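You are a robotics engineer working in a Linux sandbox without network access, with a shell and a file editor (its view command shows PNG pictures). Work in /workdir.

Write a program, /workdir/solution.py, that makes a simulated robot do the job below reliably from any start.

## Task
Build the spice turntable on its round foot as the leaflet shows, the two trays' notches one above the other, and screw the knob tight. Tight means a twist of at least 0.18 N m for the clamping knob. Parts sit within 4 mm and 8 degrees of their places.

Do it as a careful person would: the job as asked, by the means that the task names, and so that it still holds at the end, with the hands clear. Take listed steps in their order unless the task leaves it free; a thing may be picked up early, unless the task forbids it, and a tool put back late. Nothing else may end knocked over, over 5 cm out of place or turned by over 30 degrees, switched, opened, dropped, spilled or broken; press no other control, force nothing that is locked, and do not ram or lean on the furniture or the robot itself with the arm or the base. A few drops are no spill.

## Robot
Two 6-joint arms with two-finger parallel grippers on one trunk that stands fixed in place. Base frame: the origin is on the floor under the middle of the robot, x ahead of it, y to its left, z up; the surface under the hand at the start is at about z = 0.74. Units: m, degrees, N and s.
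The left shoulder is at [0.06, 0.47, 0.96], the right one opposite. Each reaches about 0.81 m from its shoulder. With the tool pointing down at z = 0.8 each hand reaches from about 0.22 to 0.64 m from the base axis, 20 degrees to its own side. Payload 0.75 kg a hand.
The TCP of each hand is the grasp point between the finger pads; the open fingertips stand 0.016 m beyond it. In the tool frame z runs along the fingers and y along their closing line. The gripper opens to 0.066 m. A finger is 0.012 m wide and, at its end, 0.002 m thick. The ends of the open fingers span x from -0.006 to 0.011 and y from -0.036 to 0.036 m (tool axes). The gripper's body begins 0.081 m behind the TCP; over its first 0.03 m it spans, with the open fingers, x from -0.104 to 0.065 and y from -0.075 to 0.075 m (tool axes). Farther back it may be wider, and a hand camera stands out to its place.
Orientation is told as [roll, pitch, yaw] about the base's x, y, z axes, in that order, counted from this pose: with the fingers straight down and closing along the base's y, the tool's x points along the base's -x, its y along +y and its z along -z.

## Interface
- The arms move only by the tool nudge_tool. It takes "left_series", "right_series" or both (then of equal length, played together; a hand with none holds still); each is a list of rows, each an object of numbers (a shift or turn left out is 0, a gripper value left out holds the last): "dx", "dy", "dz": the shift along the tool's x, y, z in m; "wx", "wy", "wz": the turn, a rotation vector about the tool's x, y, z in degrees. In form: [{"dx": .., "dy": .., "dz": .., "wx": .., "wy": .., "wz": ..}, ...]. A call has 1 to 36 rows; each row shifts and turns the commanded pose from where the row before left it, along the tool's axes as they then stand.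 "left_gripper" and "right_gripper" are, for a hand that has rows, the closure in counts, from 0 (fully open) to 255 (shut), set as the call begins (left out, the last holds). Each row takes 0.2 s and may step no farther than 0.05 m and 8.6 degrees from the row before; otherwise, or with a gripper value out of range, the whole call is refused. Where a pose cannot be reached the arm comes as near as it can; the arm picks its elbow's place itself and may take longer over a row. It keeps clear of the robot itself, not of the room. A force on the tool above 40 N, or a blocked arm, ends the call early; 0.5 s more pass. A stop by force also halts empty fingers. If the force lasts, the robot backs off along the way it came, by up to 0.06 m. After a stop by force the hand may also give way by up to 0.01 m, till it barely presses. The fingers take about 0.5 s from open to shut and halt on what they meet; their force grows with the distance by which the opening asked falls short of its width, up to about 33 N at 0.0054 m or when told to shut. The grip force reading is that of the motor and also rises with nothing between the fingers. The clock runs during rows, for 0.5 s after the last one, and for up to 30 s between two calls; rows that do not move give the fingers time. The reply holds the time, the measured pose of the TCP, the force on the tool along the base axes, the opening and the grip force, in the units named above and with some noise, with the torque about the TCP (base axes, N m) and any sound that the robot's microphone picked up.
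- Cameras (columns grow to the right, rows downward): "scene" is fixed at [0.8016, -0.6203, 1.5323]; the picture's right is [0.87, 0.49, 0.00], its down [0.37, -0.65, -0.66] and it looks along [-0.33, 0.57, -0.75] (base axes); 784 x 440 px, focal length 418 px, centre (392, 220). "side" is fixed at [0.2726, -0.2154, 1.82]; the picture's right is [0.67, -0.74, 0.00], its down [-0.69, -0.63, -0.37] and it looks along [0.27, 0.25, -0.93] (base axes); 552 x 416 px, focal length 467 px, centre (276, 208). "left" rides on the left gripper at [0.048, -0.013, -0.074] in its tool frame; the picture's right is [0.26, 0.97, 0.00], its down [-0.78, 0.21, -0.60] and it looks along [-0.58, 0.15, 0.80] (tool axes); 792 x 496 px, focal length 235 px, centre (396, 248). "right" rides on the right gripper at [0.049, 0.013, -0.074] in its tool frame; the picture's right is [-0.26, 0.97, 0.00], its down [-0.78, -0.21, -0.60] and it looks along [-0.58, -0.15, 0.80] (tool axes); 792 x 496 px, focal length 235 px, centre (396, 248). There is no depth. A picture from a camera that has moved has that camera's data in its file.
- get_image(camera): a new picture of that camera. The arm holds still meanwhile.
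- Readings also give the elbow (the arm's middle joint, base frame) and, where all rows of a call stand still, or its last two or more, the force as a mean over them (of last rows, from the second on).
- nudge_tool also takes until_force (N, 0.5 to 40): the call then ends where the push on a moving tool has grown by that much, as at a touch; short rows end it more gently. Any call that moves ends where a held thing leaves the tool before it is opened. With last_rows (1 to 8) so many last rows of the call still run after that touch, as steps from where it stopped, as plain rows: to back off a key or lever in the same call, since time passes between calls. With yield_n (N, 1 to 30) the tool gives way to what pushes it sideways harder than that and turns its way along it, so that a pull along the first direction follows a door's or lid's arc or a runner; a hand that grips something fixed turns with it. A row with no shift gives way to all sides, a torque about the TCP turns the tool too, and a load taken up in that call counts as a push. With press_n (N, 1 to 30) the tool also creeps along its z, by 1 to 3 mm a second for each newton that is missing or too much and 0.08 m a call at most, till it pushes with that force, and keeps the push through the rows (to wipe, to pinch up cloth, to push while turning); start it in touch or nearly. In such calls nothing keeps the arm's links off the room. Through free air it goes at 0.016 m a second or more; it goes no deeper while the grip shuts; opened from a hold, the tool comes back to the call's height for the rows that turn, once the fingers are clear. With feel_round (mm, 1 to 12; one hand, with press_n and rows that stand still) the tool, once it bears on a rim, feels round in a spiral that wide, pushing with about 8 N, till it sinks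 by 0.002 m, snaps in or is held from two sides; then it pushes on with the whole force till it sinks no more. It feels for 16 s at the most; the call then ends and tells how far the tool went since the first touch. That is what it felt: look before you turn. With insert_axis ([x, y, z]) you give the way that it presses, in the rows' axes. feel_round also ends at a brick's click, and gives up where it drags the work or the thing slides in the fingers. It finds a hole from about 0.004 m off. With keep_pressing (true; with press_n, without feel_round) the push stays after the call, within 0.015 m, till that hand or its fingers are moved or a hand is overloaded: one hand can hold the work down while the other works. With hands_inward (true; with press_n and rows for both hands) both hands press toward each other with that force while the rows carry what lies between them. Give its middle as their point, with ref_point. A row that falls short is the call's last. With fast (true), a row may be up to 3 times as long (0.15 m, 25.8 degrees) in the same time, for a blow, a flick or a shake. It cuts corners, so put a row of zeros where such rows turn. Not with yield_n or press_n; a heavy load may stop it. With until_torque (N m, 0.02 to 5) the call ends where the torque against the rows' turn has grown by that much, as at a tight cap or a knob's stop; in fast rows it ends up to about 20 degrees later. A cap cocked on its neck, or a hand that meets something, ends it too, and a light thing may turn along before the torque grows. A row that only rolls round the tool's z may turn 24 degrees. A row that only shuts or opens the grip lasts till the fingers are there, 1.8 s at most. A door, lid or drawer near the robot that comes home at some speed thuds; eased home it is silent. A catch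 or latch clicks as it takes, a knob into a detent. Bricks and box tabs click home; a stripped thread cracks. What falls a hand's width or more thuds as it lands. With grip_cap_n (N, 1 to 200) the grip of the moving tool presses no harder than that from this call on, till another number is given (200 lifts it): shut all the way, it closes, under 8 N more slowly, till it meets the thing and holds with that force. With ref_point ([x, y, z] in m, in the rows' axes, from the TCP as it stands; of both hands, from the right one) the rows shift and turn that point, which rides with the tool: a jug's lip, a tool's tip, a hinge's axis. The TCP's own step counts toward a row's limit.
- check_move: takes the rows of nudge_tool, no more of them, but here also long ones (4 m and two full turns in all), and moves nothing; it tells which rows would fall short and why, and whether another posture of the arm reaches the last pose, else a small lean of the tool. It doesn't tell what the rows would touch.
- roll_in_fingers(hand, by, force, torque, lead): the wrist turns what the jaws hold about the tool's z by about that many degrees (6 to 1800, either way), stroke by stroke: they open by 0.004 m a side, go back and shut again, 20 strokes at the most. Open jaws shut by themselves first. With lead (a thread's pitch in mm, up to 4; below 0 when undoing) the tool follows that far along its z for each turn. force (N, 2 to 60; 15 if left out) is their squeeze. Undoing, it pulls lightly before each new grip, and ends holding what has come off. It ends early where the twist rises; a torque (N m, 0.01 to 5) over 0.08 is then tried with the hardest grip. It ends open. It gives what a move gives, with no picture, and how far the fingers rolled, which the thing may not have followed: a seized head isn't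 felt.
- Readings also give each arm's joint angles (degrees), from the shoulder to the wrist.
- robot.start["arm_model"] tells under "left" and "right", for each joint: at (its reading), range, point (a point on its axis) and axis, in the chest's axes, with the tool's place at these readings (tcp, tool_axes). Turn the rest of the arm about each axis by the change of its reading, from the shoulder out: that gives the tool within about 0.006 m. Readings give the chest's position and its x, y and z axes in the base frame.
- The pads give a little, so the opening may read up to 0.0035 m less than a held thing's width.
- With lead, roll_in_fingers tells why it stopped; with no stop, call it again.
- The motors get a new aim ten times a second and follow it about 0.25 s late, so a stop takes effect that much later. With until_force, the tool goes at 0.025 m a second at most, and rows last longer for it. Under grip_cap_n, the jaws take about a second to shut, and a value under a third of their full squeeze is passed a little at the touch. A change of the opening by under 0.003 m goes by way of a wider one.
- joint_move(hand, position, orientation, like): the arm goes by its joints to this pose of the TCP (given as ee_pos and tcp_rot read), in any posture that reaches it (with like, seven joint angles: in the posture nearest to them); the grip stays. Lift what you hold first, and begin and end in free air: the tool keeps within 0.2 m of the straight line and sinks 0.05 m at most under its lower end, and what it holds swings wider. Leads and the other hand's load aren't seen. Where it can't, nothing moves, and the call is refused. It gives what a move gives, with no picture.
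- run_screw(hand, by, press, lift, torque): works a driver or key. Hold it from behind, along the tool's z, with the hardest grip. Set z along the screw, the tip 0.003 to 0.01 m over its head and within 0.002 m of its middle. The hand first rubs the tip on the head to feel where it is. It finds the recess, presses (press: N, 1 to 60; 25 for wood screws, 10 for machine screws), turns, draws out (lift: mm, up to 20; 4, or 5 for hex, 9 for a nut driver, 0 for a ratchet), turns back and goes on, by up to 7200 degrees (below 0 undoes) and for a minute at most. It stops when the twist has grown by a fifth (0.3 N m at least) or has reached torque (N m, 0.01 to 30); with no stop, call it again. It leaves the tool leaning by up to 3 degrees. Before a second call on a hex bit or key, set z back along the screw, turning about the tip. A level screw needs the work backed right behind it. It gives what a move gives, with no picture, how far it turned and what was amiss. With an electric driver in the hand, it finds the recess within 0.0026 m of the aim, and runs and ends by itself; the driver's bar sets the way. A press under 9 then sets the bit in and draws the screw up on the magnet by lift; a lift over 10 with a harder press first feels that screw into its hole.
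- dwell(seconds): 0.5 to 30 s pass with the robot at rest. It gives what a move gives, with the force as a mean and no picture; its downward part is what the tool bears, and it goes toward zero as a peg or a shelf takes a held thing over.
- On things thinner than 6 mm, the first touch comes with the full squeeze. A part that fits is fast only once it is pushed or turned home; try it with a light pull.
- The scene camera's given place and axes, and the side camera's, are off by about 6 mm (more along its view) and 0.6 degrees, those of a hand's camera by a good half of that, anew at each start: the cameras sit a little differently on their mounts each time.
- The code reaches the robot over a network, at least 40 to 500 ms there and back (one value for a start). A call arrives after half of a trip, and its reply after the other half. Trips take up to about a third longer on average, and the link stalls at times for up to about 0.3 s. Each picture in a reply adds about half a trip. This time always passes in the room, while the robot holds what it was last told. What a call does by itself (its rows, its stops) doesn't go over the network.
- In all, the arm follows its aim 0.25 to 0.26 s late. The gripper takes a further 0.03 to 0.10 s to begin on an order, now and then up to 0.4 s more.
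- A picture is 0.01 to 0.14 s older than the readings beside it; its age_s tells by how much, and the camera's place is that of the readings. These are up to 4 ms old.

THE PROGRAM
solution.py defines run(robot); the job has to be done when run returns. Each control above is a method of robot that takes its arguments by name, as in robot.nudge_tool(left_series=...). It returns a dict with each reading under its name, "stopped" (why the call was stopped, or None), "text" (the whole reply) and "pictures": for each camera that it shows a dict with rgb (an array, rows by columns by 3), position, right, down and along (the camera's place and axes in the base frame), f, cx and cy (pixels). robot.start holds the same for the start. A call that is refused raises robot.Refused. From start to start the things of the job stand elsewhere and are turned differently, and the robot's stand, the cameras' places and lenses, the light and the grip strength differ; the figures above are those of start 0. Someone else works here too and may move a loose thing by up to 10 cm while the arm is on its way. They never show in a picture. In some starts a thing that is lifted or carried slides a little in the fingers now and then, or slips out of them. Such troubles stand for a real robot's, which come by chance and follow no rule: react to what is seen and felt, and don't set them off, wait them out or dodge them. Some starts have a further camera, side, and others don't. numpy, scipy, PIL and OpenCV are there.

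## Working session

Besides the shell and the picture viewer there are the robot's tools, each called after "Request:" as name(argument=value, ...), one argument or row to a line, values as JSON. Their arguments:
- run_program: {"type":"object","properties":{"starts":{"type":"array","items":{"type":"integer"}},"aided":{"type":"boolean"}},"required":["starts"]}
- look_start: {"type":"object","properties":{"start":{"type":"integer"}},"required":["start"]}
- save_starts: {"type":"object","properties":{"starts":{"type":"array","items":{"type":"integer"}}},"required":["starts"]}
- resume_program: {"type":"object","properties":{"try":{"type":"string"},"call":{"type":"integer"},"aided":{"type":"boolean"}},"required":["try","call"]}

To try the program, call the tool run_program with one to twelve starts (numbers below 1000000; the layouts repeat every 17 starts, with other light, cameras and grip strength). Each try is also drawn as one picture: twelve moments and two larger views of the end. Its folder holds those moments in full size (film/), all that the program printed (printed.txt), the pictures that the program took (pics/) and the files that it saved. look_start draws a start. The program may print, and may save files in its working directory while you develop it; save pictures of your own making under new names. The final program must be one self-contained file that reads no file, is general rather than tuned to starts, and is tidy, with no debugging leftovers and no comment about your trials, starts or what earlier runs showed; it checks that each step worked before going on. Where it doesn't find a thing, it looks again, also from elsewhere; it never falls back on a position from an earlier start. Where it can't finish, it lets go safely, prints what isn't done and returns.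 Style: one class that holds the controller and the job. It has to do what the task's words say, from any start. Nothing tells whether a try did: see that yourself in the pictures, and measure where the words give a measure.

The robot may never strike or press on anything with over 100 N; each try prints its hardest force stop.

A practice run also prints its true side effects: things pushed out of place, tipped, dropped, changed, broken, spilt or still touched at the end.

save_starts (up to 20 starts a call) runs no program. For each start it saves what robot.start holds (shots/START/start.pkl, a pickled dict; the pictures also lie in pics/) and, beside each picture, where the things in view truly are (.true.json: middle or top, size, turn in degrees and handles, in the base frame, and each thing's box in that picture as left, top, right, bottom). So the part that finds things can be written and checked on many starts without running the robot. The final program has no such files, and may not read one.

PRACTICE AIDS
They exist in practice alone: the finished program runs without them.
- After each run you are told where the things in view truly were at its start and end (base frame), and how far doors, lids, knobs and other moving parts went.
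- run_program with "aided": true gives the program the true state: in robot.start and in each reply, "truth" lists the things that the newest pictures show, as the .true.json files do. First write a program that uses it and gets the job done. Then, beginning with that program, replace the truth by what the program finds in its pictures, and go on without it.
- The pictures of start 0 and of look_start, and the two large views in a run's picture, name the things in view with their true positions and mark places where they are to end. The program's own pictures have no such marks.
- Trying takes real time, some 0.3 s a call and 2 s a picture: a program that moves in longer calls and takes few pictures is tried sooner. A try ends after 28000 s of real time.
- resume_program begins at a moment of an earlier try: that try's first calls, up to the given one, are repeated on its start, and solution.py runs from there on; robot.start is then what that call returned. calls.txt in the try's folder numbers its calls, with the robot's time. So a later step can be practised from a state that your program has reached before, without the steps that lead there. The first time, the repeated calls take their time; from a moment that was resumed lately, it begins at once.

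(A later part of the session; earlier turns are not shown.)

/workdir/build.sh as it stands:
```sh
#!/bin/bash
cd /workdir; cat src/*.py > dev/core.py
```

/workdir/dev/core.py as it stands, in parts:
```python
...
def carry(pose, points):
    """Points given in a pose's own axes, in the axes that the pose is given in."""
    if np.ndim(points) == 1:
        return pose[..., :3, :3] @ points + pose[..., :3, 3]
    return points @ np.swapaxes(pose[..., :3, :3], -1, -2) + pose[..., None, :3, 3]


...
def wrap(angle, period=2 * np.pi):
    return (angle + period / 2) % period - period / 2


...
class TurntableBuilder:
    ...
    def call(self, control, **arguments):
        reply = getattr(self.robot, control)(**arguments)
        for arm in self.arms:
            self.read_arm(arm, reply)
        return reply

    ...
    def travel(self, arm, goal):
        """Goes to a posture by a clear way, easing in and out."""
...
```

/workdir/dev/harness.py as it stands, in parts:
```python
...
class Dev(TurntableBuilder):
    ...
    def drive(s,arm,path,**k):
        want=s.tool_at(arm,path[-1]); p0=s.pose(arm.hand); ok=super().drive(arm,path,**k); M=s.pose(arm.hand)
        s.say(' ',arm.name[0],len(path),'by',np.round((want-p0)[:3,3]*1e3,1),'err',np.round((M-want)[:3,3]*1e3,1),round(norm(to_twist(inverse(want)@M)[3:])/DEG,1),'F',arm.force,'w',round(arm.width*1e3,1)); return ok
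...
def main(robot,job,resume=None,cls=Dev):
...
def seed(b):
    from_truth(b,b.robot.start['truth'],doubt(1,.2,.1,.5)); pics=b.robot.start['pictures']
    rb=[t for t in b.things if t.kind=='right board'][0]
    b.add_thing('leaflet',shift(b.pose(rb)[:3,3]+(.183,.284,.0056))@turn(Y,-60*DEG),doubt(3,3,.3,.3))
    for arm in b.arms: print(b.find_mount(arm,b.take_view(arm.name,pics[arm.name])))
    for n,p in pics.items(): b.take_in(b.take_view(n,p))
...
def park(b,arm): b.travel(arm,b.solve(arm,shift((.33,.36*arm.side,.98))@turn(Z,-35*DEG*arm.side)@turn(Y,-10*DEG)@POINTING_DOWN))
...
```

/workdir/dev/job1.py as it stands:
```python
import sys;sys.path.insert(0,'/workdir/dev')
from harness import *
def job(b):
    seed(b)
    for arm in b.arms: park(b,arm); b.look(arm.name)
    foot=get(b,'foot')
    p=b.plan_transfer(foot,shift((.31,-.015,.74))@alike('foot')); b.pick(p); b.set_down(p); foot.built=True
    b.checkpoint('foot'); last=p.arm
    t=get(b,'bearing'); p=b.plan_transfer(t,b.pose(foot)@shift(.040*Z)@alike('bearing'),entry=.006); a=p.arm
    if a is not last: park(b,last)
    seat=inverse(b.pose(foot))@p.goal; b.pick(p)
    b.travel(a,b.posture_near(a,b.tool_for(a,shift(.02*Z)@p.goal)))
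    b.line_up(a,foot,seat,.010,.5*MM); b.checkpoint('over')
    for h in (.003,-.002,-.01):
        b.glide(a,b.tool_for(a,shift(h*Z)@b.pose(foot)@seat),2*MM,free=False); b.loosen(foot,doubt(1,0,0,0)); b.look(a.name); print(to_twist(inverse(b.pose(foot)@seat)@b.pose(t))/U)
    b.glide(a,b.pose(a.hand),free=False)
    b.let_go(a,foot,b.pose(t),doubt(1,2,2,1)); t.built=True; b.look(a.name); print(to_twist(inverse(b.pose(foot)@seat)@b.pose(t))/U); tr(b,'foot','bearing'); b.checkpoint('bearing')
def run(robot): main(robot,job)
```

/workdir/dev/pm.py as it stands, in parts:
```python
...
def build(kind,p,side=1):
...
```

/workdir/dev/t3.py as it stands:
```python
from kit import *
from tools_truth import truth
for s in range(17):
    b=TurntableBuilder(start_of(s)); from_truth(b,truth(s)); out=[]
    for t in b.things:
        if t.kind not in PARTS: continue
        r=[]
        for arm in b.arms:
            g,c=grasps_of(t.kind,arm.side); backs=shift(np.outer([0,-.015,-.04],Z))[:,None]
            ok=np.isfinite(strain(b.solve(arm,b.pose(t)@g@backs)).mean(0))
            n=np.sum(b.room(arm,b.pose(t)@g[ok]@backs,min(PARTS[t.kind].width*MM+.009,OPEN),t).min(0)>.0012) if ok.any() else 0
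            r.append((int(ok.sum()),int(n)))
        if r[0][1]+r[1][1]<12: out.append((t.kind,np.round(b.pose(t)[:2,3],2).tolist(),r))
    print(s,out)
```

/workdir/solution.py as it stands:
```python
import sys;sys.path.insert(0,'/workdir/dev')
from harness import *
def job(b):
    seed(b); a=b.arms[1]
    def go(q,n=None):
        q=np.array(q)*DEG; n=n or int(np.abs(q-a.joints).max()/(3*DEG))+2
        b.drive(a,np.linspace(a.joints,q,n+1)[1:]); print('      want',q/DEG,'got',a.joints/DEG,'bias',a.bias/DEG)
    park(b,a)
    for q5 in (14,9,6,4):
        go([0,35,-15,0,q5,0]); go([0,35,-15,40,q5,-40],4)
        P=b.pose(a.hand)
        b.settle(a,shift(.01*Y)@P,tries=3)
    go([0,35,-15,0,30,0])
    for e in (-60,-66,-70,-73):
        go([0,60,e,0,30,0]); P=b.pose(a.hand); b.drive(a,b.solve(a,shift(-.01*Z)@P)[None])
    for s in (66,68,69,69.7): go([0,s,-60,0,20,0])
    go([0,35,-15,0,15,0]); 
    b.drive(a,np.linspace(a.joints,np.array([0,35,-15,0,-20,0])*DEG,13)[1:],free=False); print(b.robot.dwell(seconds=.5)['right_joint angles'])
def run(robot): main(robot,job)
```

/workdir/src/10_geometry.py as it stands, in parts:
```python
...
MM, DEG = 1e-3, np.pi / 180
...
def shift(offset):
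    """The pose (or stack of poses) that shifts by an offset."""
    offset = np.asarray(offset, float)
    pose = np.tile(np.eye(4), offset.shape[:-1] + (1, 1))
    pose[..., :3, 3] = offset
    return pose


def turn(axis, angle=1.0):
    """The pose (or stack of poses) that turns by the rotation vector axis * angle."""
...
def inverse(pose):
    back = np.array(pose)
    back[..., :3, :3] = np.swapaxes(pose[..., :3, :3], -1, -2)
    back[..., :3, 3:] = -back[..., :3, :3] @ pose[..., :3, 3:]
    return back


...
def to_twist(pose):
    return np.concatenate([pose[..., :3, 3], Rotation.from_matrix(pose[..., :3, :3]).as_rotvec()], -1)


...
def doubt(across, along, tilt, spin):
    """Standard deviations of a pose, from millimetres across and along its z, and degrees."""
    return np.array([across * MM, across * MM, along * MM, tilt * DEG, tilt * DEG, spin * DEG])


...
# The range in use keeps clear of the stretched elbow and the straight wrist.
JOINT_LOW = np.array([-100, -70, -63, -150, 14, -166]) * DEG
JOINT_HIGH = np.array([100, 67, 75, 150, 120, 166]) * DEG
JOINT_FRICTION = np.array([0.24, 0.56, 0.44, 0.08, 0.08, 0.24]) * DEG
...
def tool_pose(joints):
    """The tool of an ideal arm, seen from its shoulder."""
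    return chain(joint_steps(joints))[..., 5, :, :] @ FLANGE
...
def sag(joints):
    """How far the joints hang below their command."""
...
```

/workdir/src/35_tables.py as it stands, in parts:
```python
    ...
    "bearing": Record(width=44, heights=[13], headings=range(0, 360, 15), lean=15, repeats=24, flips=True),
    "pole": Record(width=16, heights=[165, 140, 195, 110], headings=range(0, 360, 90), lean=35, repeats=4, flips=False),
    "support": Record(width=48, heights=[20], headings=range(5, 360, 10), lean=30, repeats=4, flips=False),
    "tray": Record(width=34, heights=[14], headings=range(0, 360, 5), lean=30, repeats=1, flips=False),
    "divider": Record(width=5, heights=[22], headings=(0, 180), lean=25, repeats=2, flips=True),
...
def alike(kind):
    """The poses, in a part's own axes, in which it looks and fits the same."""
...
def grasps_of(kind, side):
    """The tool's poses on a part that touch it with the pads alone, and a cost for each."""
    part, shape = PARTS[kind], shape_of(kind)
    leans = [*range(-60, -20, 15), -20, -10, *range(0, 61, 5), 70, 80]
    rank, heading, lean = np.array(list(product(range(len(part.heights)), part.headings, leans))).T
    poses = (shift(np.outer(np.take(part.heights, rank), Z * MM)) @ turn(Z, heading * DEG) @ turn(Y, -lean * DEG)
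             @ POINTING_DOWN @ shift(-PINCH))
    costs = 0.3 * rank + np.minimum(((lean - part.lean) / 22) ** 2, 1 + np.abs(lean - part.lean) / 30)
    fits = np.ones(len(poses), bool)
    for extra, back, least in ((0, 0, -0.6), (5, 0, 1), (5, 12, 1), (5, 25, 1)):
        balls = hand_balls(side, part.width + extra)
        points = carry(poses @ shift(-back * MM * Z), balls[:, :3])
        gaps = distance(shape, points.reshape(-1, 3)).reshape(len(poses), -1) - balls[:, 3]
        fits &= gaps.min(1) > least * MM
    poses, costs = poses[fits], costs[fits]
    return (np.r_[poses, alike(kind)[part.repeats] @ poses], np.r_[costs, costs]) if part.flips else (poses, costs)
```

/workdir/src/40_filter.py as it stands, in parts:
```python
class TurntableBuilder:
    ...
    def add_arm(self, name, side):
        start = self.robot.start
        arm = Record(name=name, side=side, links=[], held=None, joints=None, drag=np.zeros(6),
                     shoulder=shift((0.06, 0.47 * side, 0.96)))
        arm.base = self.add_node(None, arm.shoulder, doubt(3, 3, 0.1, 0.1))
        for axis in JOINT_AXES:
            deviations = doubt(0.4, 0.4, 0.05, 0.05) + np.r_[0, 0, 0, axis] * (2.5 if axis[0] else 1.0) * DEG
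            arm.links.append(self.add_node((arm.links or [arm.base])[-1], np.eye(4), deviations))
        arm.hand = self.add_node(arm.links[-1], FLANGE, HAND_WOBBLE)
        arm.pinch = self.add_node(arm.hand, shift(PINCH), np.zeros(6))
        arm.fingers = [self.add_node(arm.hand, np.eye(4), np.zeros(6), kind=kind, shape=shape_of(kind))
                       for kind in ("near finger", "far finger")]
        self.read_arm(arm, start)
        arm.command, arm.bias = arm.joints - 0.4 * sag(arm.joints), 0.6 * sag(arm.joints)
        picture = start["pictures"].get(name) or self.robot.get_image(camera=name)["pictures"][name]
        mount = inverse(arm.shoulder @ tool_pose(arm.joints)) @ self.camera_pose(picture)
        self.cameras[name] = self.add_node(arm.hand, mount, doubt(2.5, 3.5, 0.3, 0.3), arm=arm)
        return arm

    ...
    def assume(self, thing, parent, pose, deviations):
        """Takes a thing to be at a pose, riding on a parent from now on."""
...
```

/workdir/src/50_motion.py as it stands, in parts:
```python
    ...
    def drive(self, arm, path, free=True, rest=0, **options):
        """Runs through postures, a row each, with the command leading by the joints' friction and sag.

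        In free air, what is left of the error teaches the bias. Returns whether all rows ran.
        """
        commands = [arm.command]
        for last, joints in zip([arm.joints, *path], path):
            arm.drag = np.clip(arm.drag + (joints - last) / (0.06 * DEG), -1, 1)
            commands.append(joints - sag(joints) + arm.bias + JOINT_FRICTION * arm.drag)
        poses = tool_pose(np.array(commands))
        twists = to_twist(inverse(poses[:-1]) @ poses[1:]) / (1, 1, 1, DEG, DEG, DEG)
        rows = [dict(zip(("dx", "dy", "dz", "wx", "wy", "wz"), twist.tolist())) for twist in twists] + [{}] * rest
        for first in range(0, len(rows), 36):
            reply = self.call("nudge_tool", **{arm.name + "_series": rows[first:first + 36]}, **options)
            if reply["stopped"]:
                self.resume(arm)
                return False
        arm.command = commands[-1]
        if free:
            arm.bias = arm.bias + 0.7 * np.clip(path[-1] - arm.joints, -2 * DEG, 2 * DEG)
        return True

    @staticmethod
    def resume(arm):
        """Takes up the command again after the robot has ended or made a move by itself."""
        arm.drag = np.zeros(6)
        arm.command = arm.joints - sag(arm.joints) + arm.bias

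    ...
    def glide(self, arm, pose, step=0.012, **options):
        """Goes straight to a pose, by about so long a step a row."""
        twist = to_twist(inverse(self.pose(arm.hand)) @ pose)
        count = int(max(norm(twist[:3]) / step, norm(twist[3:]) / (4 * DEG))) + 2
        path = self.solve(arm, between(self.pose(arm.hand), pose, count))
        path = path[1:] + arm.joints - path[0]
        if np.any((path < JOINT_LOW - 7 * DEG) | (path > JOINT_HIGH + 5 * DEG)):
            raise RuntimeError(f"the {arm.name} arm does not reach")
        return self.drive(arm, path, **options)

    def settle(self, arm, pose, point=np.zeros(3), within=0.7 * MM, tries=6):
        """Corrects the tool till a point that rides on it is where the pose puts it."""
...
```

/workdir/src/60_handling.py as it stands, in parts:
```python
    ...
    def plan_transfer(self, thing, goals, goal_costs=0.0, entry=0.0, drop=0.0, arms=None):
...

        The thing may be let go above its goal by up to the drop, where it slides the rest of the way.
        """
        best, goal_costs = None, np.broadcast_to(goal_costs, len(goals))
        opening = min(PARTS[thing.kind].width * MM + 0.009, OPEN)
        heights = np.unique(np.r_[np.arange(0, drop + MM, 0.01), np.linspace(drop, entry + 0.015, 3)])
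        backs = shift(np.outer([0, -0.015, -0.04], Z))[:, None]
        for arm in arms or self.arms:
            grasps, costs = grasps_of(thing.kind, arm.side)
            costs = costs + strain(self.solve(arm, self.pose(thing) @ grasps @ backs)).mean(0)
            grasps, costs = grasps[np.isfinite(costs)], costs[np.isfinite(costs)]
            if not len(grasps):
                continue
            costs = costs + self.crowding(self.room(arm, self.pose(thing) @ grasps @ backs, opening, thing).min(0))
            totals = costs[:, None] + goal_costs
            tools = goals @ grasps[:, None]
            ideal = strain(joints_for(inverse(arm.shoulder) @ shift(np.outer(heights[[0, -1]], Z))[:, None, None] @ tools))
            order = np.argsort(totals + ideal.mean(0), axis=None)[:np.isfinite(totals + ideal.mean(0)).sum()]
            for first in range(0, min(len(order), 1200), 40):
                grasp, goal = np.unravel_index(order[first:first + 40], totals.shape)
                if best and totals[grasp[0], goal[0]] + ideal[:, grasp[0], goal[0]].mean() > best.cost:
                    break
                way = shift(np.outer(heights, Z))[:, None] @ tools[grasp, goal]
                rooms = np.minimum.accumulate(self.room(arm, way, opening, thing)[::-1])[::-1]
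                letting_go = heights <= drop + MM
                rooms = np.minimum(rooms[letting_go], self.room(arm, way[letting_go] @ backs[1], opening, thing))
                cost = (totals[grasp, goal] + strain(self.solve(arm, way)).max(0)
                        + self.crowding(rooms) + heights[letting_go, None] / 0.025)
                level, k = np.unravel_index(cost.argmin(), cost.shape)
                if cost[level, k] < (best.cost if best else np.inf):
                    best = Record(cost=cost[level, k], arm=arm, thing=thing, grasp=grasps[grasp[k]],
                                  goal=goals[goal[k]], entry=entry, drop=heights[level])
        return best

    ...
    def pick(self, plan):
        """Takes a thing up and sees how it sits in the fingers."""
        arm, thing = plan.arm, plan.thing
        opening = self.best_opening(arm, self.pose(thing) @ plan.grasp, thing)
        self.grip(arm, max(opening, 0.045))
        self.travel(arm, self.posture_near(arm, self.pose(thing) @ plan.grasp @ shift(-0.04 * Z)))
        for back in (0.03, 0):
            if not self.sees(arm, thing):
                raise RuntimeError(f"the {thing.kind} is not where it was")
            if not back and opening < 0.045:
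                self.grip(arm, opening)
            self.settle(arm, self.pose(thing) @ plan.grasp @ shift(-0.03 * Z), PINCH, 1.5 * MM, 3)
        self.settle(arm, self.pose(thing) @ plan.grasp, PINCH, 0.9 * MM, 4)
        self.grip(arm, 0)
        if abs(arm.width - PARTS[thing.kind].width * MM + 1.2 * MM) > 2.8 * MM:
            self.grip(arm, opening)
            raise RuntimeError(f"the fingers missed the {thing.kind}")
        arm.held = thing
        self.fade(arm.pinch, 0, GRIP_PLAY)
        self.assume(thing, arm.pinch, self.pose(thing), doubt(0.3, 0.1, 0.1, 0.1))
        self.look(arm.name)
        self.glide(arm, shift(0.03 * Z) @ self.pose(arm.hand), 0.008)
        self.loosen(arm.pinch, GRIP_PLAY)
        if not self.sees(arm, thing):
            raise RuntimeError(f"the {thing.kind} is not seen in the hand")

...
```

```bash
cd /workdir; cat > dev/ed.py <<'EOF'
def sub(p,*pairs):
    p='/workdir/'+p; s=open(p).read()
    for a,b in zip(pairs[::2],pairs[1::2]):
        assert s.count(a)==1,(s.count(a),a)
        s=s.replace(a,b)
    open(p,'w').write(s)
EOF
cd dev; python - <<'EOF'
from ed import sub
sub('src/50_motion.py','''        commands = [arm.command]
''','''        commands = []
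''','''joints - sag(joints) + arm.bias + JOINT_FRICTION * arm.drag)
        poses = tool_pose(np.array(commands))
''','''joints + JOINT_FRICTION * arm.drag)
        poses = np.r_[[arm.command], self.command_for(arm, np.array(commands))]
''','''        arm.command = commands[-1]
        if free:
            arm.bias = arm.bias + 0.7 * np.clip(path[-1] - arm.joints, -2 * DEG, 2 * DEG)
        return True

    @staticmethod
    def resume(arm):''','''        arm.command = poses[-1]
        if free:
            wanted, reached = tool_pose(np.array([path[-1], arm.joints]))
            error = np.r_[(wanted - reached)[:3, 3], to_twist(wanted @ inverse(reached))[3:]]
            arm.bias = arm.bias + np.repeat([0.7, 0.5], 3) * np.clip(error, -doubt(15, 15, 2, 2), doubt(15, 15, 2, 2))
        return True

    @staticmethod
    def command_for(arm, joints):
        pose = tool_pose(joints - sag(joints))
        pose[..., :3, :3] = turn(arm.bias[3:])[:3, :3] @ pose[..., :3, :3]
        return shift(arm.bias[:3]) @ pose

    def resume(self, arm):''','''arm.command = arm.joints - sag(arm.joints) + arm.bias''','''arm.command = self.command_for(arm, arm.joints)''',
'JOINT_LOW - 7 * DEG) | (path > JOINT_HIGH + 5 * DEG)','JOINT_LOW - 5 * DEG) | (path > JOINT_HIGH + 5 * DEG)')
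sub('src/40_filter.py','''        arm.command, arm.bias = arm.joints - 0.4 * sag(arm.joints), 0.6 * sag(arm.joints)
''','''        self.resume(arm)
''','drag=np.zeros(6),','bias=np.zeros(6),')
sub('src/10_geometry.py','[-100, -70, -63, -150, 14, -166]','[-100, -70, -68, -160, 7, -168]','[100, 67, 75, 150, 120, 166]','[100, 69, 80, 160, 122, 168]')
sub('solution.py','for q5 in (14,9,6,4):','for q5 in (4,2):','''        b.settle(a,shift(.01*Y)@P,tries=3)
''','',"a.bias/DEG","a.bias/U")
EOF
../build.sh
```

```text
(no output)
```

Request:
run_program(
  starts=[0],
  aided=true,
)

```text
start 0: the program ran to its end; ended at 46 s after 21 calls; force stops 0; side effects: none; picture: runs/010_start0/film.png
truly, at the start (base frame, m): turntable foot middle [0.634, 0.018, 0.763], turned 6.0 degrees; ball bearing middle [0.418, 0.02, 0.748], turned 94.0 degrees; turntable pole middle [0.501, 0.046, 0.855], turned 167.0 degrees; tray support middle [0.645, 0.173, 0.753], turned -138.0 degrees; tray divider middle [0.453, 0.408, 0.771], turned 6.0 degrees; tray divider middle [0.447, 0.463, 0.771], turned 6.0 degrees; turntable tray middle [0.62, 0.4, 0.765], turned -84.0 degrees; spacer tube middle [0.539, 0.139, 0.77], turned -105.0 degrees; tray support middle [0.437, -0.204, 0.765], turned -176.0 degrees; tray divider middle [0.48, -0.285, 0.771], turned 0.0 degrees; tray divider middle [0.48, -0.34, 0.771], turned 0.0 degrees; turntable tray middle [0.645, -0.26, 0.765], turned -180.0 degrees; top collar middle [0.457, 0.152, 0.748], turned -17.0 degrees; clamping knob middle [0.52, -0.117, 0.764], turned -94.0 degrees; parts board middle [0.574, 0.36, 0.754], turned -84.0 degrees; parts board middle [0.595, -0.225, 0.764], turned -90.0 degrees
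truly, at the end (base frame, m): turntable foot middle [0.634, 0.018, 0.763], turned 6.0 degrees; ball bearing middle [0.418, 0.02, 0.748], turned 94.0 degrees; turntable pole middle [0.501, 0.046, 0.855], turned 167.0 degrees; tray support middle [0.645, 0.173, 0.753], turned -138.0 degrees; tray divider middle [0.453, 0.408, 0.771], turned 6.0 degrees; tray divider middle [0.447, 0.463, 0.771], turned 6.0 degrees; turntable tray middle [0.62, 0.4, 0.765], turned -84.0 degrees; spacer tube middle [0.539, 0.139, 0.77], turned -105.0 degrees; tray support middle [0.437, -0.204, 0.765], turned -176.0 degrees; tray divider middle [0.48, -0.285, 0.771], turned 0.0 degrees; tray divider middle [0.48, -0.34, 0.771], turned 0.0 degrees; turntable tray middle [0.645, -0.26, 0.765], turned -180.0 degrees; top collar middle [0.457, 0.152, 0.748], turned -17.0 degrees; clamping knob middle [0.52, -0.117, 0.764], turned -94.0 degrees; parts board middle [0.574, 0.36, 0.754], turned -84.0 degrees; parts board middle [0.595, -0.225, 0.764], turned -90.0 degrees
```

```bash
cd /workdir; tail -n +7 runs/010_start0/out.txt | sed 's/ F \[.*//; s/  */ /g'
```

```text
[1 5s] r 12 by [ -0.5 -238.8 -28.3] err [-3.2 2.3 -2.7] 0.3
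[2 10s] r 21 by [ 416.9 -131.6 9.9] err [-1.7 1.1 -1.2] 1.1
 want [ 0. 35. -15. 0. 4. 0.] got [ 0.07 34.81 -14.98 -0.19 5.06 0.89] bias [ 3.43 -2.2 2.75 -0.48 -0.46 0.11]
[3 12s] r 4 by [ 3.8 10.4 6. ] err [1.8 0.9 1.8] 0.0
 want [ 0. 35. -15. 40. 4. -40.] got [ 0.12 35.22 -15.78 34.94 4.33 -34.85] bias [ 2.11 -3. 1.3 -0.49 -0.43 0.11]
[4 15s] r 13 by [ -1. -12.9 -0.2] err [-0.4 3.1 -3.7] 1.1
 want [ 0. 35. -15. 0. 2. 0.] got [ -0.02 35.19 -14.9 15.26 2.4 -15.22] bias [ 2.55 -4.33 4.15 -0.63 -0.73 -0.17]
[5 17s] r 4 by [1.7 4. 6.7] err [-0.3 -3. -2.1] 1.1
 want [ 0. 35. -15. 40. 2. -40.] got [ -0.02 35.11 -15.27 20.36 2.3 -20.43] bias [ 2.46 -3.02 4.99 -0.51 -0.96 0.06]
[6 20s] r 11 by [-59. 3.5 -77.7] err [-1.3 0.2 -3.4] 0.1
 want [ 0. 35. -15. 0. 30. 0.] got [ 0.05 35.02 -14.39 -0.14 29.47 0.08] bias [ 3.39 -3.23 7.37 -0.47 -1.01 0.04]
[7 24s] r 17 by [133.7 -4. 45.5] err [3.6 0.8 5.3] 0.4
 want [ 0. 60. -60. 0. 30. 0.] got [ -0.01 62.26 -65.33 0.21 32.87 0.22] bias [ 0.89 -3.44 3.72 -0.67 -0.91 0.09]
[8 25s] r 1 by [ -0. 0. -10.] err [ 1.6 -0.4 8.9] 0.6
[9 26s] r 2 by [ 2.8 -0.6 45.6] err [ 0.5 -1.3 -7.5] 0.3
 want [ 0. 60. -66. 0. 30. 0.] got [ -0.02 59.88 -64.33 -0.41 28.45 0.27] bias [-0.63 -2.32 2.7 -0.59 -0.61 0.24]
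[10 27s] r 1 by [ -0. 0. -10.] err [-0.7 1.1 -8. ] 0.9
[11 29s] r 5 by [ 2.6 0.1 59. ] err [ 1.6 -0.3 -4.4] 0.5
 want [ 0. 60. -70. 0. 30. 0.] got [ -0.06 62.36 -74.09 0.06 32.13 -0.21] bias [-1.3 -2.57 11.46 -0.46 -1.2 -0.01]
[12 30s] r 1 by [ -0. -0. -10.] err [ 1.2 0.4 -2.3] 0.6
[13 31s] r 2 by [-2.4 -0. 42. ] err [-0.1 0.1 1. ] 0.1
 want [ 0. 60. -73. 0. 30. 0.] got [ 0.03 60.37 -73.94 -0.24 30.58 0.27] bias [-2.07 -2.51 12.36 -0.42 -1.5 0.06]
[14 32s] r 1 by [ -0. -0. -10.] err [-1.8 0.7 4.9] 0.5
[15 34s] r 5 by [ 5.1 -2.9 -154.5] err [-1.1 0.5 8.9] 0.7
 want [ 0. 66. -60. 0. 20. 0.] got [ 0.09 64.45 -58.27 -0.41 19.22 0.17] bias [ 0.01 -3.6 2.62 -0.44 -1.04 0.13]
[16 35s] r 3 by [ -1.2 -0.5 -35.9] err [1.7 0.8 6.3] 1.1
 want [ 0. 68. -60. 0. 20. 0.] got [ 0.04 67.69 -59.94 0.4 19.15 -0.5 ] bias [-1.13 -4.3 -1.82 -0.42 -0.49 0.02]
[17 37s] r 2 by [ -3.2 -0.8 -19.8] err [-0.2 0. 4. ] 0.6
 want [ 0. 69. -60. 0. 20. 0.] got [ 0.03 68.2 -58.88 -0.21 19.17 0.45] bias [-1.01 -4.44 -4.64 -0.51 -0.24 0.1 ]
[18 38s] r 2 by [ -1. 0. -13.4] err [1.1 0.7 5. ] 0.5
 want [ 0. 69.7 -60. 0. 20. 0. ] got [ -0.01 69.58 -60.48 0.65 20.2 -0.57] bias [-1.77 -4.86 -8.11 -0.58 -0.04 0.02]
[19 42s] r 17 by [-106.8 1.3 90.5] err [ -4.2 -0.4 -18.4] 1.1
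 want [ 0. 35. -15. 0. 15. 0.] got [ -0.07 35.76 -13.23 0.6 13.57 -0.97] bias [ 1.2 -4.65 2.39 -0.47 -0.59 -0.12]
[20 45s] r 12 by [ 42.2 -8.4 131.9] err [ 1. -0.1 -0.2] 1.7
[-0.1, 35.5, 0.0, 75.1, -0.9, -19.9, 0.9]
real 22 cpu 2
```

```bash
cd /workdir; cat > solution.py <<'EOF'
import sys;sys.path.insert(0,'/workdir/dev')
from harness import *
def job(b):
    seed(b); a=b.arms[1]; b.say=lambda *x:None
    def e(q): 
        w,r=tool_pose(q),tool_pose(a.joints); return np.r_[(r-w)[:3,3],to_twist(r@inverse(w))[3:]]/U
    def show(n,E): E=np.array(E); print(n,'mean',E.mean(0),'sd',E.std(0),'z',np.round(E[:,2],1))
    park(b,a)
    for q in ([0,35,-5,0,35,0],[0,64,-56,0,30,0]):
        q=np.array(q)*DEG; b.travel(a,q)
        E=[]
        for k in range(12): b.drive(a,q[None]); E.append(e(q))
        show('plain',E[1:]); E=[]
        d=np.array([.5,.5,-.7,.6,.6,.7])*DEG*(1 if q[1]<1 else np.array([1,2.5,3,1,2.5,1]))
        for k in range(12): b.drive(a,np.array([q-d,q-d,q-d/2,q])); E.append(e(q))
        show('via',E[1:]); E=[]
        for k in range(10): b.drive(a,np.array([q-d,q-d,q-d/2,q]),free=False); E.append(e(q))
        show('via fixed bias',E)
        if q[1]<1:
            for name,rows,kw in (('tiny',[{'dx':1e-5}],{}),('tiny5',[{'dx':1e-5}]*5,{}),('0.3mm',[{'dx':3e-4},{'dx':-3e-4}],{}),('0.3mm+zero',[{'dx':3e-4},{'dx':-3e-4},{},{}],{}),('until',[{'dx':3e-4},{'dx':-3e-4}],dict(until_force=20))):
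                E=[]
                for k in range(8): b.call('nudge_tool',right_series=rows,**kw); E.append(e(q))
                show(name,E)
def run(robot): main(robot,job)
EOF
```

```text
(no output)
```

Request:
run_program(
  starts=[0],
  aided=true,
)

```text
start 0: the program ran to its end; ended at 159 s after 111 calls; force stops 0; side effects: none; picture: runs/011_start0/film.png
truly, at the start (base frame, m): turntable foot middle [0.634, 0.018, 0.763], turned 6.0 degrees; ball bearing middle [0.418, 0.02, 0.748], turned 94.0 degrees; turntable pole middle [0.501, 0.046, 0.855], turned 167.0 degrees; tray support middle [0.645, 0.173, 0.753], turned -138.0 degrees; tray divider middle [0.453, 0.408, 0.771], turned 6.0 degrees; tray divider middle [0.447, 0.463, 0.771], turned 6.0 degrees; turntable tray middle [0.62, 0.4, 0.765], turned -84.0 degrees; spacer tube middle [0.539, 0.139, 0.77], turned -105.0 degrees; tray support middle [0.437, -0.204, 0.765], turned -176.0 degrees; tray divider middle [0.48, -0.285, 0.771], turned 0.0 degrees; tray divider middle [0.48, -0.34, 0.771], turned 0.0 degrees; turntable tray middle [0.645, -0.26, 0.765], turned -180.0 degrees; top collar middle [0.457, 0.152, 0.748], turned -17.0 degrees; clamping knob middle [0.52, -0.117, 0.764], turned -94.0 degrees; parts board middle [0.574, 0.36, 0.754], turned -84.0 degrees; parts board middle [0.595, -0.225, 0.764], turned -90.0 degrees
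truly, at the end (base frame, m): turntable foot middle [0.634, 0.018, 0.763], turned 6.0 degrees; ball bearing middle [0.418, 0.02, 0.748], turned 94.0 degrees; turntable pole middle [0.501, 0.046, 0.855], turned 167.0 degrees; tray support middle [0.645, 0.173, 0.753], turned -138.0 degrees; tray divider middle [0.453, 0.408, 0.771], turned 6.0 degrees; tray divider middle [0.447, 0.463, 0.771], turned 6.0 degrees; turntable tray middle [0.62, 0.4, 0.765], turned -84.0 degrees; spacer tube middle [0.539, 0.139, 0.77], turned -105.0 degrees; tray support middle [0.437, -0.204, 0.765], turned -176.0 degrees; tray divider middle [0.48, -0.285, 0.771], turned 0.0 degrees; tray divider middle [0.48, -0.34, 0.771], turned 0.0 degrees; turntable tray middle [0.645, -0.26, 0.765], turned -180.0 degrees; top collar middle [0.457, 0.152, 0.748], turned -17.0 degrees; clamping knob middle [0.52, -0.117, 0.764], turned -94.0 degrees; parts board middle [0.574, 0.36, 0.754], turned -84.0 degrees; parts board middle [0.595, -0.225, 0.764], turned -90.0 degrees
```

```bash
cd /workdir; tail -n +7 runs/011_start0/out.txt | sed 's/ F \[.*//; s/  */ /g' | cut -c1-250 | awk '!/!!/ || n++<2'
```

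```text
plain mean [ 0.1 -0.14 -0.22 0.02 -0.02 -0. ] sd [0.63 0.6 0.89 0.11 0.12 0.09] z [-0.5 -1.2 0. 0.6 0.4 -1.8 0.2 1. -1.6 0.1 0.4]
via mean [-0.08 0.01 0.01 -0.01 0.03 0.01] sd [0.73 0.78 0.78 0.16 0.09 0.13] z [-0.8 -0.7 0.5 -0.8 -1. -0.6 1.4 0.1 0.6 0.9 0.5]
via fixed bias mean [ 0.64 -0.1 -0.69 -0.07 -0. 0.09] sd [0.44 0.88 0.96 0.15 0.12 0.11] z [ 0.8 0.3 0. -1.1 -1.8 0. -1.8 -0.8 -0.3 -2.2]
tiny mean [ 0.47 1.44 -1.54 -0.01 0.09 0.07] sd [0.24 0.35 0.47 0.13 0.08 0.04] z [-2.1 -2. -2. -1.9 -1.2 -1.1 -1. -1. ]
tiny5 mean [ 1.4 2.15 -0.96 0.09 0.02 0.04] sd [0.27 0.17 0.11 0. 0.04 0. ] z [-0.9 -1.1 -1. -1. -1. -1. -1. -0.7]
0.3mm mean [ 2.68 2.42 -0.07 0.09 -0.07 0.04] sd [0.45 0.18 0.31 0. 0.04 0. ] z [-0.6 -0.6 0. 0.1 0.2 0.2 0.1 0. ]
0.3mm+zero mean [ 2.97 2.7 -0.31 0.12 -0.1 0.06] sd [0.15 0.11 0.15 0.04 0.05 0.02] z [-0.1 -0.2 -0.2 -0.3 -0.4 -0.3 -0.4 -0.6]
until mean [ 2.84 2.6 -0.62 0.18 -0.05 0.08] sd [0.07 0. 0.08 0. 0.05 0. ] z [-0.5 -0.5 -0.6 -0.6 -0.7 -0.7 -0.7 -0.7]
plain mean [ 0.23 0.2 0.87 0.02 -0.04 0.01] sd [0.62 0.8 2.88 0.21 0.25 0.09] z [-2.6 0. -0.3 -0.6 2.3 4.2 6.6 -1.8 -1.5 4.3 -1.2]
via mean [ 0.09 -0.07 0.1 0.01 -0.03 0.02] sd [0.57 1.22 1.28 0.21 0.15 0.12] z [-1. 0.6 1. 1.1 2.7 -1.8 -1. 0. -1.2 1.1 -0.5]
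via fixed bias mean [-0.99 0.95 -0.01 -0.04 -0.06 -0.08] sd [0.47 1.08 1.18 0.1 0.12 0.08] z [ 0.6 -3.3 1.2 0.2 0.6 0.3 0.5 -0.4 0.4 -0.3]
real 88 cpu 2
```

```bash
cd /workdir; cat > solution.py <<'EOF'
import sys;sys.path.insert(0,'/workdir/dev')
from harness import *
def job(b):
    seed(b); a=b.arms[1]; b.say=lambda *x:None
    def e(q): 
        w,r=tool_pose(q),tool_pose(a.joints); return np.r_[(r-w)[:3,3],to_twist(r@inverse(w))[3:]]/U
    def show(n,E): E=np.array(E); print(n,'mean',E.mean(0),'sd',np.diff(E,axis=0).std(0)/1.41,'y',np.round(E[:,1],1))
    park(b,a)
    q=np.array([0,35,-5,0,35,0])*DEG; b.travel(a,q)
    R=lambda s,n:[{'dy':s*.6e-3,'dz':s*.8e-3}]*n
    for name,rows,kw in (('16',R(-16,1)+[{}]+R(16,1),{}),('4',R(-16,1)+[{}]+R(4,4),{}),('2',R(-16,1)+[{}]+R(2,8),{}),('1',R(-16,1)+[{}]+R(1,16),{}),('all 1',R(-1,16)+R(1,16),{}),('16+tiny',R(-16,1)+[{}]+R(15.9,1)+R(.1,1),{}),('16+zero',R(-16,1)+[{}]+R(16,1)+[{}],{}),('until',R(-4,4)+R(4,4),dict(until_force=30))):
        E=[]
        for k in range(9): b.call('nudge_tool',right_series=rows,**kw); E.append(e(q))
        show(name,E[1:])
def run(robot): main(robot,job)
EOF
```

```text
(no output)
```

Request:
run_program(
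  starts=[0],
  aided=true,
)

```text
start 0: the program ran to its end; ended at 217 s after 74 calls; force stops 0; side effects: none; picture: runs/012_start0/film.png
truly, at the start (base frame, m): turntable foot middle [0.634, 0.018, 0.763], turned 6.0 degrees; ball bearing middle [0.418, 0.02, 0.748], turned 94.0 degrees; turntable pole middle [0.501, 0.046, 0.855], turned 167.0 degrees; tray support middle [0.645, 0.173, 0.753], turned -138.0 degrees; tray divider middle [0.453, 0.408, 0.771], turned 6.0 degrees; tray divider middle [0.447, 0.463, 0.771], turned 6.0 degrees; turntable tray middle [0.62, 0.4, 0.765], turned -84.0 degrees; spacer tube middle [0.539, 0.139, 0.77], turned -105.0 degrees; tray support middle [0.437, -0.204, 0.765], turned -176.0 degrees; tray divider middle [0.48, -0.285, 0.771], turned 0.0 degrees; tray divider middle [0.48, -0.34, 0.771], turned 0.0 degrees; turntable tray middle [0.645, -0.26, 0.765], turned -180.0 degrees; top collar middle [0.457, 0.152, 0.748], turned -17.0 degrees; clamping knob middle [0.52, -0.117, 0.764], turned -94.0 degrees; parts board middle [0.574, 0.36, 0.754], turned -84.0 degrees; parts board middle [0.595, -0.225, 0.764], turned -90.0 degrees
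truly, at the end (base frame, m): turntable foot middle [0.634, 0.018, 0.763], turned 6.0 degrees; ball bearing middle [0.418, 0.02, 0.748], turned 94.0 degrees; turntable pole middle [0.501, 0.046, 0.855], turned 167.0 degrees; tray support middle [0.645, 0.173, 0.753], turned -138.0 degrees; tray divider middle [0.453, 0.408, 0.771], turned 6.0 degrees; tray divider middle [0.447, 0.463, 0.771], turned 6.0 degrees; turntable tray middle [0.62, 0.4, 0.765], turned -84.0 degrees; spacer tube middle [0.539, 0.139, 0.77], turned -105.0 degrees; tray support middle [0.437, -0.204, 0.765], turned -176.0 degrees; tray divider middle [0.48, -0.285, 0.771], turned 0.0 degrees; tray divider middle [0.48, -0.34, 0.771], turned 0.0 degrees; turntable tray middle [0.645, -0.26, 0.765], turned -180.0 degrees; top collar middle [0.457, 0.152, 0.748], turned -17.0 degrees; clamping knob middle [0.52, -0.117, 0.764], turned -94.0 degrees; parts board middle [0.595, -0.225, 0.764], turned -90.0 degrees; parts board middle [0.574, 0.36, 0.754], turned -84.0 degrees
```

```bash
cd /workdir; tail -n +7 runs/012_start0/out.txt | sed 's/ F \[.*//; s/  */ /g' | cut -c1-250 | awk '!/!!/ || n++<2'
```

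```text
16 mean [ 0. 0.17 0.66 0.46 0.35 -0.43] sd [0.55 0.54 0.73 0. 0.11 0.05] y [ 1.1 -0.1 -1.2 -0.6 0.1 0.3 1. 0.8]
4 mean [-0.98 -0.34 -0.29 0.46 0.37 -0.45] sd [0.51 0.46 0.84 0. 0.08 0.05] y [ 0.1 0.6 -0.2 0.1 -0.7 -1.3 -0.4 -0.9]
2 mean [-0.68 -0.68 0.13 0.46 0.36 -0.49] sd [0.25 0.57 0.6 0. 0.08 0. ] y [-0.8 -1.2 -1. -0.2 -0.6 0.5 -1. -1.1]
1 mean [-0.62 -0.41 0.39 0.46 0.33 -0.49] sd [0.55 0.29 0.81 0. 0.05 0. ] y [ 0.2 -0.7 -0.8 -0.9 -0.3 -0.2 -0.3 -0.3]
all 1 mean [-0.56 -0.24 -0.15 0.46 0.36 -0.49] sd [0.17 0.64 0.64 0. 0.06 0. ] y [-1.4 0.1 -1.3 -0.1 -0.1 0.3 0.5 0.1]
16+tiny mean [-0.52 0.26 0.7 0.46 0.31 -0.39] sd [0.26 0.36 0.4 0. 0.1 0. ] y [ 0. -0.2 0.8 0.8 0.2 0.3 0.4 -0.2]
16+zero mean [-0.48 1.07 -0.8 0.46 0.39 -0.39] sd [0.43 0.71 0.71 0. 0.02 0. ] y [0.7 1.2 2.1 0.9 0.1 0.4 2.1 1.1]
until mean [-0.78 -0.88 -0.31 0.46 0.37 -0.44] sd [0.46 0.75 0.78 0. 0.05 0.05] y [-0.1 -0.3 -2.3 -0.8 -1.5 -1.4 -0.6 0. ]
real 175 cpu 3
```

```bash
cd /workdir/dev; export OMP_NUM_THREADS=1
sed -i "s/if t.kind not in PARTS: continue/if t.kind not in PARTS or t.kind=='divider': continue/" t3.py; python t3.py
```

```text
0 [('foot', [0.63, 0.02], [(13, 1), (0, 0)])]
1 [('support', [0.67, -0.16], [(0, 0), (12, 8)])]
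2 [('pole', [0.76, 0.1], [(0, 0), (0, 0)]), ('tray', [0.77, 0.4], [(0, 0), (0, 0)])]
3 [('foot', [0.66, 0.05], [(17, 11), (0, 0)])]
4 []
5 []
6 [('support', [0.67, 0.13], [(11, 8), (0, 0)]), ('support', [0.59, -0.04], [(1, 1), (13, 0)]), ('tray', [0.72, -0.32], [(0, 0), (2, 2)]), ('knob', [0.61, -0.12], [(0, 0), (96, 7)])]
7 [('foot', [0.66, 0.06], [(15, 11), (0, 0)])]
8 []
9 []
10 []
11 [('tray', [0.72, -0.28], [(0, 0), (8, 8)])]
12 [('tube', [0.79, 0.31], [(8, 3), (0, 0)])]
13 [('foot', [0.67, 0.07], [(20, 11), (0, 0)]), ('tray', [0.72, -0.34], [(0, 0), (8, 8)])]
14 [('pole', [0.71, 0.01], [(0, 0), (0, 0)])]
15 [('bearing', [0.65, 0.06], [(16, 4), (0, 0)])]
16 []
```

```bash
cd /workdir/dev; export OMP_NUM_THREADS=1; python - <<'EOF'
from ed import sub
sub('src/35_tables.py','heights=[14], headings=range(0, 360, 5)','heights=[14, 19], headings=range(0, 360, 5)',
'headings=range(0, 360, 90), lean=35','headings=range(0, 360, 10), lean=35',
'*range(0, 61, 5), 70, 80]','*range(0, 81, 5)]',
'''    fits = np.ones(len(poses), bool)
''','''    # The square pole turns its flats to the fingers as they shut.
    skew = wrap(heading, 90) * (kind == "pole")
    holds, costs, fits = turn(Z, -skew * DEG) @ poses, costs + np.abs(skew) / 15, np.abs(skew) < 35
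''','carry(poses @ shift(-back','carry(holds @ shift(-back',
'''    poses, costs = poses[fits], costs[fits]
    return (np.r_[poses, alike(kind)[part.repeats] @ poses], np.r_[costs, costs]) if part.flips else (poses, costs)
''','''    ways = alike(kind)[::part.repeats, None]
    return np.concatenate(ways @ poses[fits]), np.concatenate(ways @ holds[fits]), np.tile(costs[fits], len(ways))
''',"""The tool's poses on a part that touch it with the pads alone, and a cost for each.""","""The tool's poses on a part, before and after shutting, that touch it with the pads alone, and their costs.""")
sub('dev/t3.py','g,c=','g,_,c=')
EOF
../build.sh; python t3.py | grep -E "pole|tray"
```

```text
2 [('pole', [0.76, 0.1], [(4, 4), (0, 0)]), ('tray', [0.77, 0.4], [(1, 1), (0, 0)])]
14 [('pole', [0.71, 0.01], [(5, 5), (0, 0)])]
```

```bash
cd /workdir/dev; export OMP_NUM_THREADS=1; python - <<'EOF'
from ed import sub
sub('src/60_handling.py','grasps, costs = grasps_of','grasps, holds, costs = grasps_of',
'grasps, costs = grasps[np.isfinite(costs)], costs[np.isfinite(costs)]','grasps, holds, costs = (column[np.isfinite(costs)] for column in (grasps, holds, costs))',
'tools = goals @ grasps[:, None]','tools = goals @ holds[:, None]','goal=goals[goal[k]],','hold=holds[grasp[k]], goal=goals[goal[k]],',
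'self.assume(thing, arm.pinch, self.pose(thing), ','self.assume(thing, arm.pinch, self.pose(thing) @ plan.grasp @ inverse(plan.hold), ')
sub('src/50_motion.py','''            arm.bias = arm.bias + np.repeat([0.7, 0.5], 3) * np.clip(error, -doubt(15, 15, 2, 2), doubt(15, 15, 2, 2))
''','''            most, scatter = doubt(15, 15, 2, 2), doubt(1, 1, 0.3, 0.3)
            arm.bias = arm.bias + 0.8 * np.clip(error, -most, most) - 0.4 * np.clip(error, -scatter, scatter)
''')
EOF
../build.sh; cp job1.py ../solution.py; sed -i 's/.010,.5\*MM/.010,.7*MM/' ../solution.py
cat > ../o <<'EOF'
#!/bin/bash
d=$(ls -d /workdir/runs/*${1}* | tail -1); sed 's/  */ /g; s/\[ /[/g; s/ \]/]/g' $d/out.txt | cut -c1-${W:-260}
EOF
chmod +x ../o
```

```text
(no output)
```

Request:
run_program(
  starts=[4],
  aided=true,
)

```text
start 4: the program ran to its end; ended at 60 s after 49 calls; force stops 0; side effects: none; picture: runs/013_start4/film.png
truly, at the start (base frame, m): turntable foot middle [0.618, 0.066, 0.763], turned 46.0 degrees; ball bearing middle [0.465, 0.01, 0.748], turned -135.0 degrees; turntable pole middle [0.596, -0.092, 0.867], turned 83.0 degrees; tray support middle [0.384, 0.2, 0.753], turned -55.0 degrees; tray divider middle [0.48, 0.405, 0.771], turned 0.0 degrees; tray divider middle [0.48, 0.46, 0.771], turned 0.0 degrees; turntable tray middle [0.645, 0.38, 0.765], turned -90.0 degrees; spacer tube middle [0.449, 0.364, 0.782], turned -158.0 degrees; tray support middle [0.429, 0.085, 0.753], turned 92.0 degrees; tray divider middle [0.477, -0.279, 0.771], turned 3.0 degrees; tray divider middle [0.479, -0.334, 0.771], turned 3.0 degrees; turntable tray middle [0.64, -0.246, 0.765], turned -177.0 degrees; top collar middle [0.374, -0.28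, 0.748], turned 80.0 degrees; clamping knob middle [0.422, -0.416, 0.752], turned 1.0 degrees; parts board middle [0.595, 0.345, 0.754], turned -90.0 degrees; parts board middle [0.589, -0.213, 0.764], turned -87.0 degrees
truly, at the end (base frame, m): turntable foot middle [0.313, -0.017, 0.763], turned -31.0 degrees; ball bearing middle [0.359, -0.1, 0.748], turned -1.0 degrees; turntable pole middle [0.596, -0.092, 0.867], turned 83.0 degrees; tray support middle [0.384, 0.2, 0.753], turned -55.0 degrees; tray divider middle [0.48, 0.405, 0.771], turned 0.0 degrees; tray divider middle [0.48, 0.46, 0.771], turned 0.0 degrees; turntable tray middle [0.645, 0.38, 0.765], turned -90.0 degrees; spacer tube middle [0.449, 0.364, 0.782], turned -158.0 degrees; tray support middle [0.358, 0.104, 0.753], turned 74.0 degrees; tray divider middle [0.477, -0.279, 0.771], turned 3.0 degrees; tray divider middle [0.479, -0.334, 0.771], turned 3.0 degrees; turntable tray middle [0.64, -0.246, 0.765], turned -177.0 degrees; top collar middle [0.374, -0.28, 0.748], turned 80.0 degrees; clamping knob middle [0.422, -0.416, 0.752], turned 1.0 degrees; parts board middle [0.589, -0.213, 0.764], turned -87.0 degrees; parts board middle [0.595, 0.345, 0.754], turned -90.0 degrees
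```

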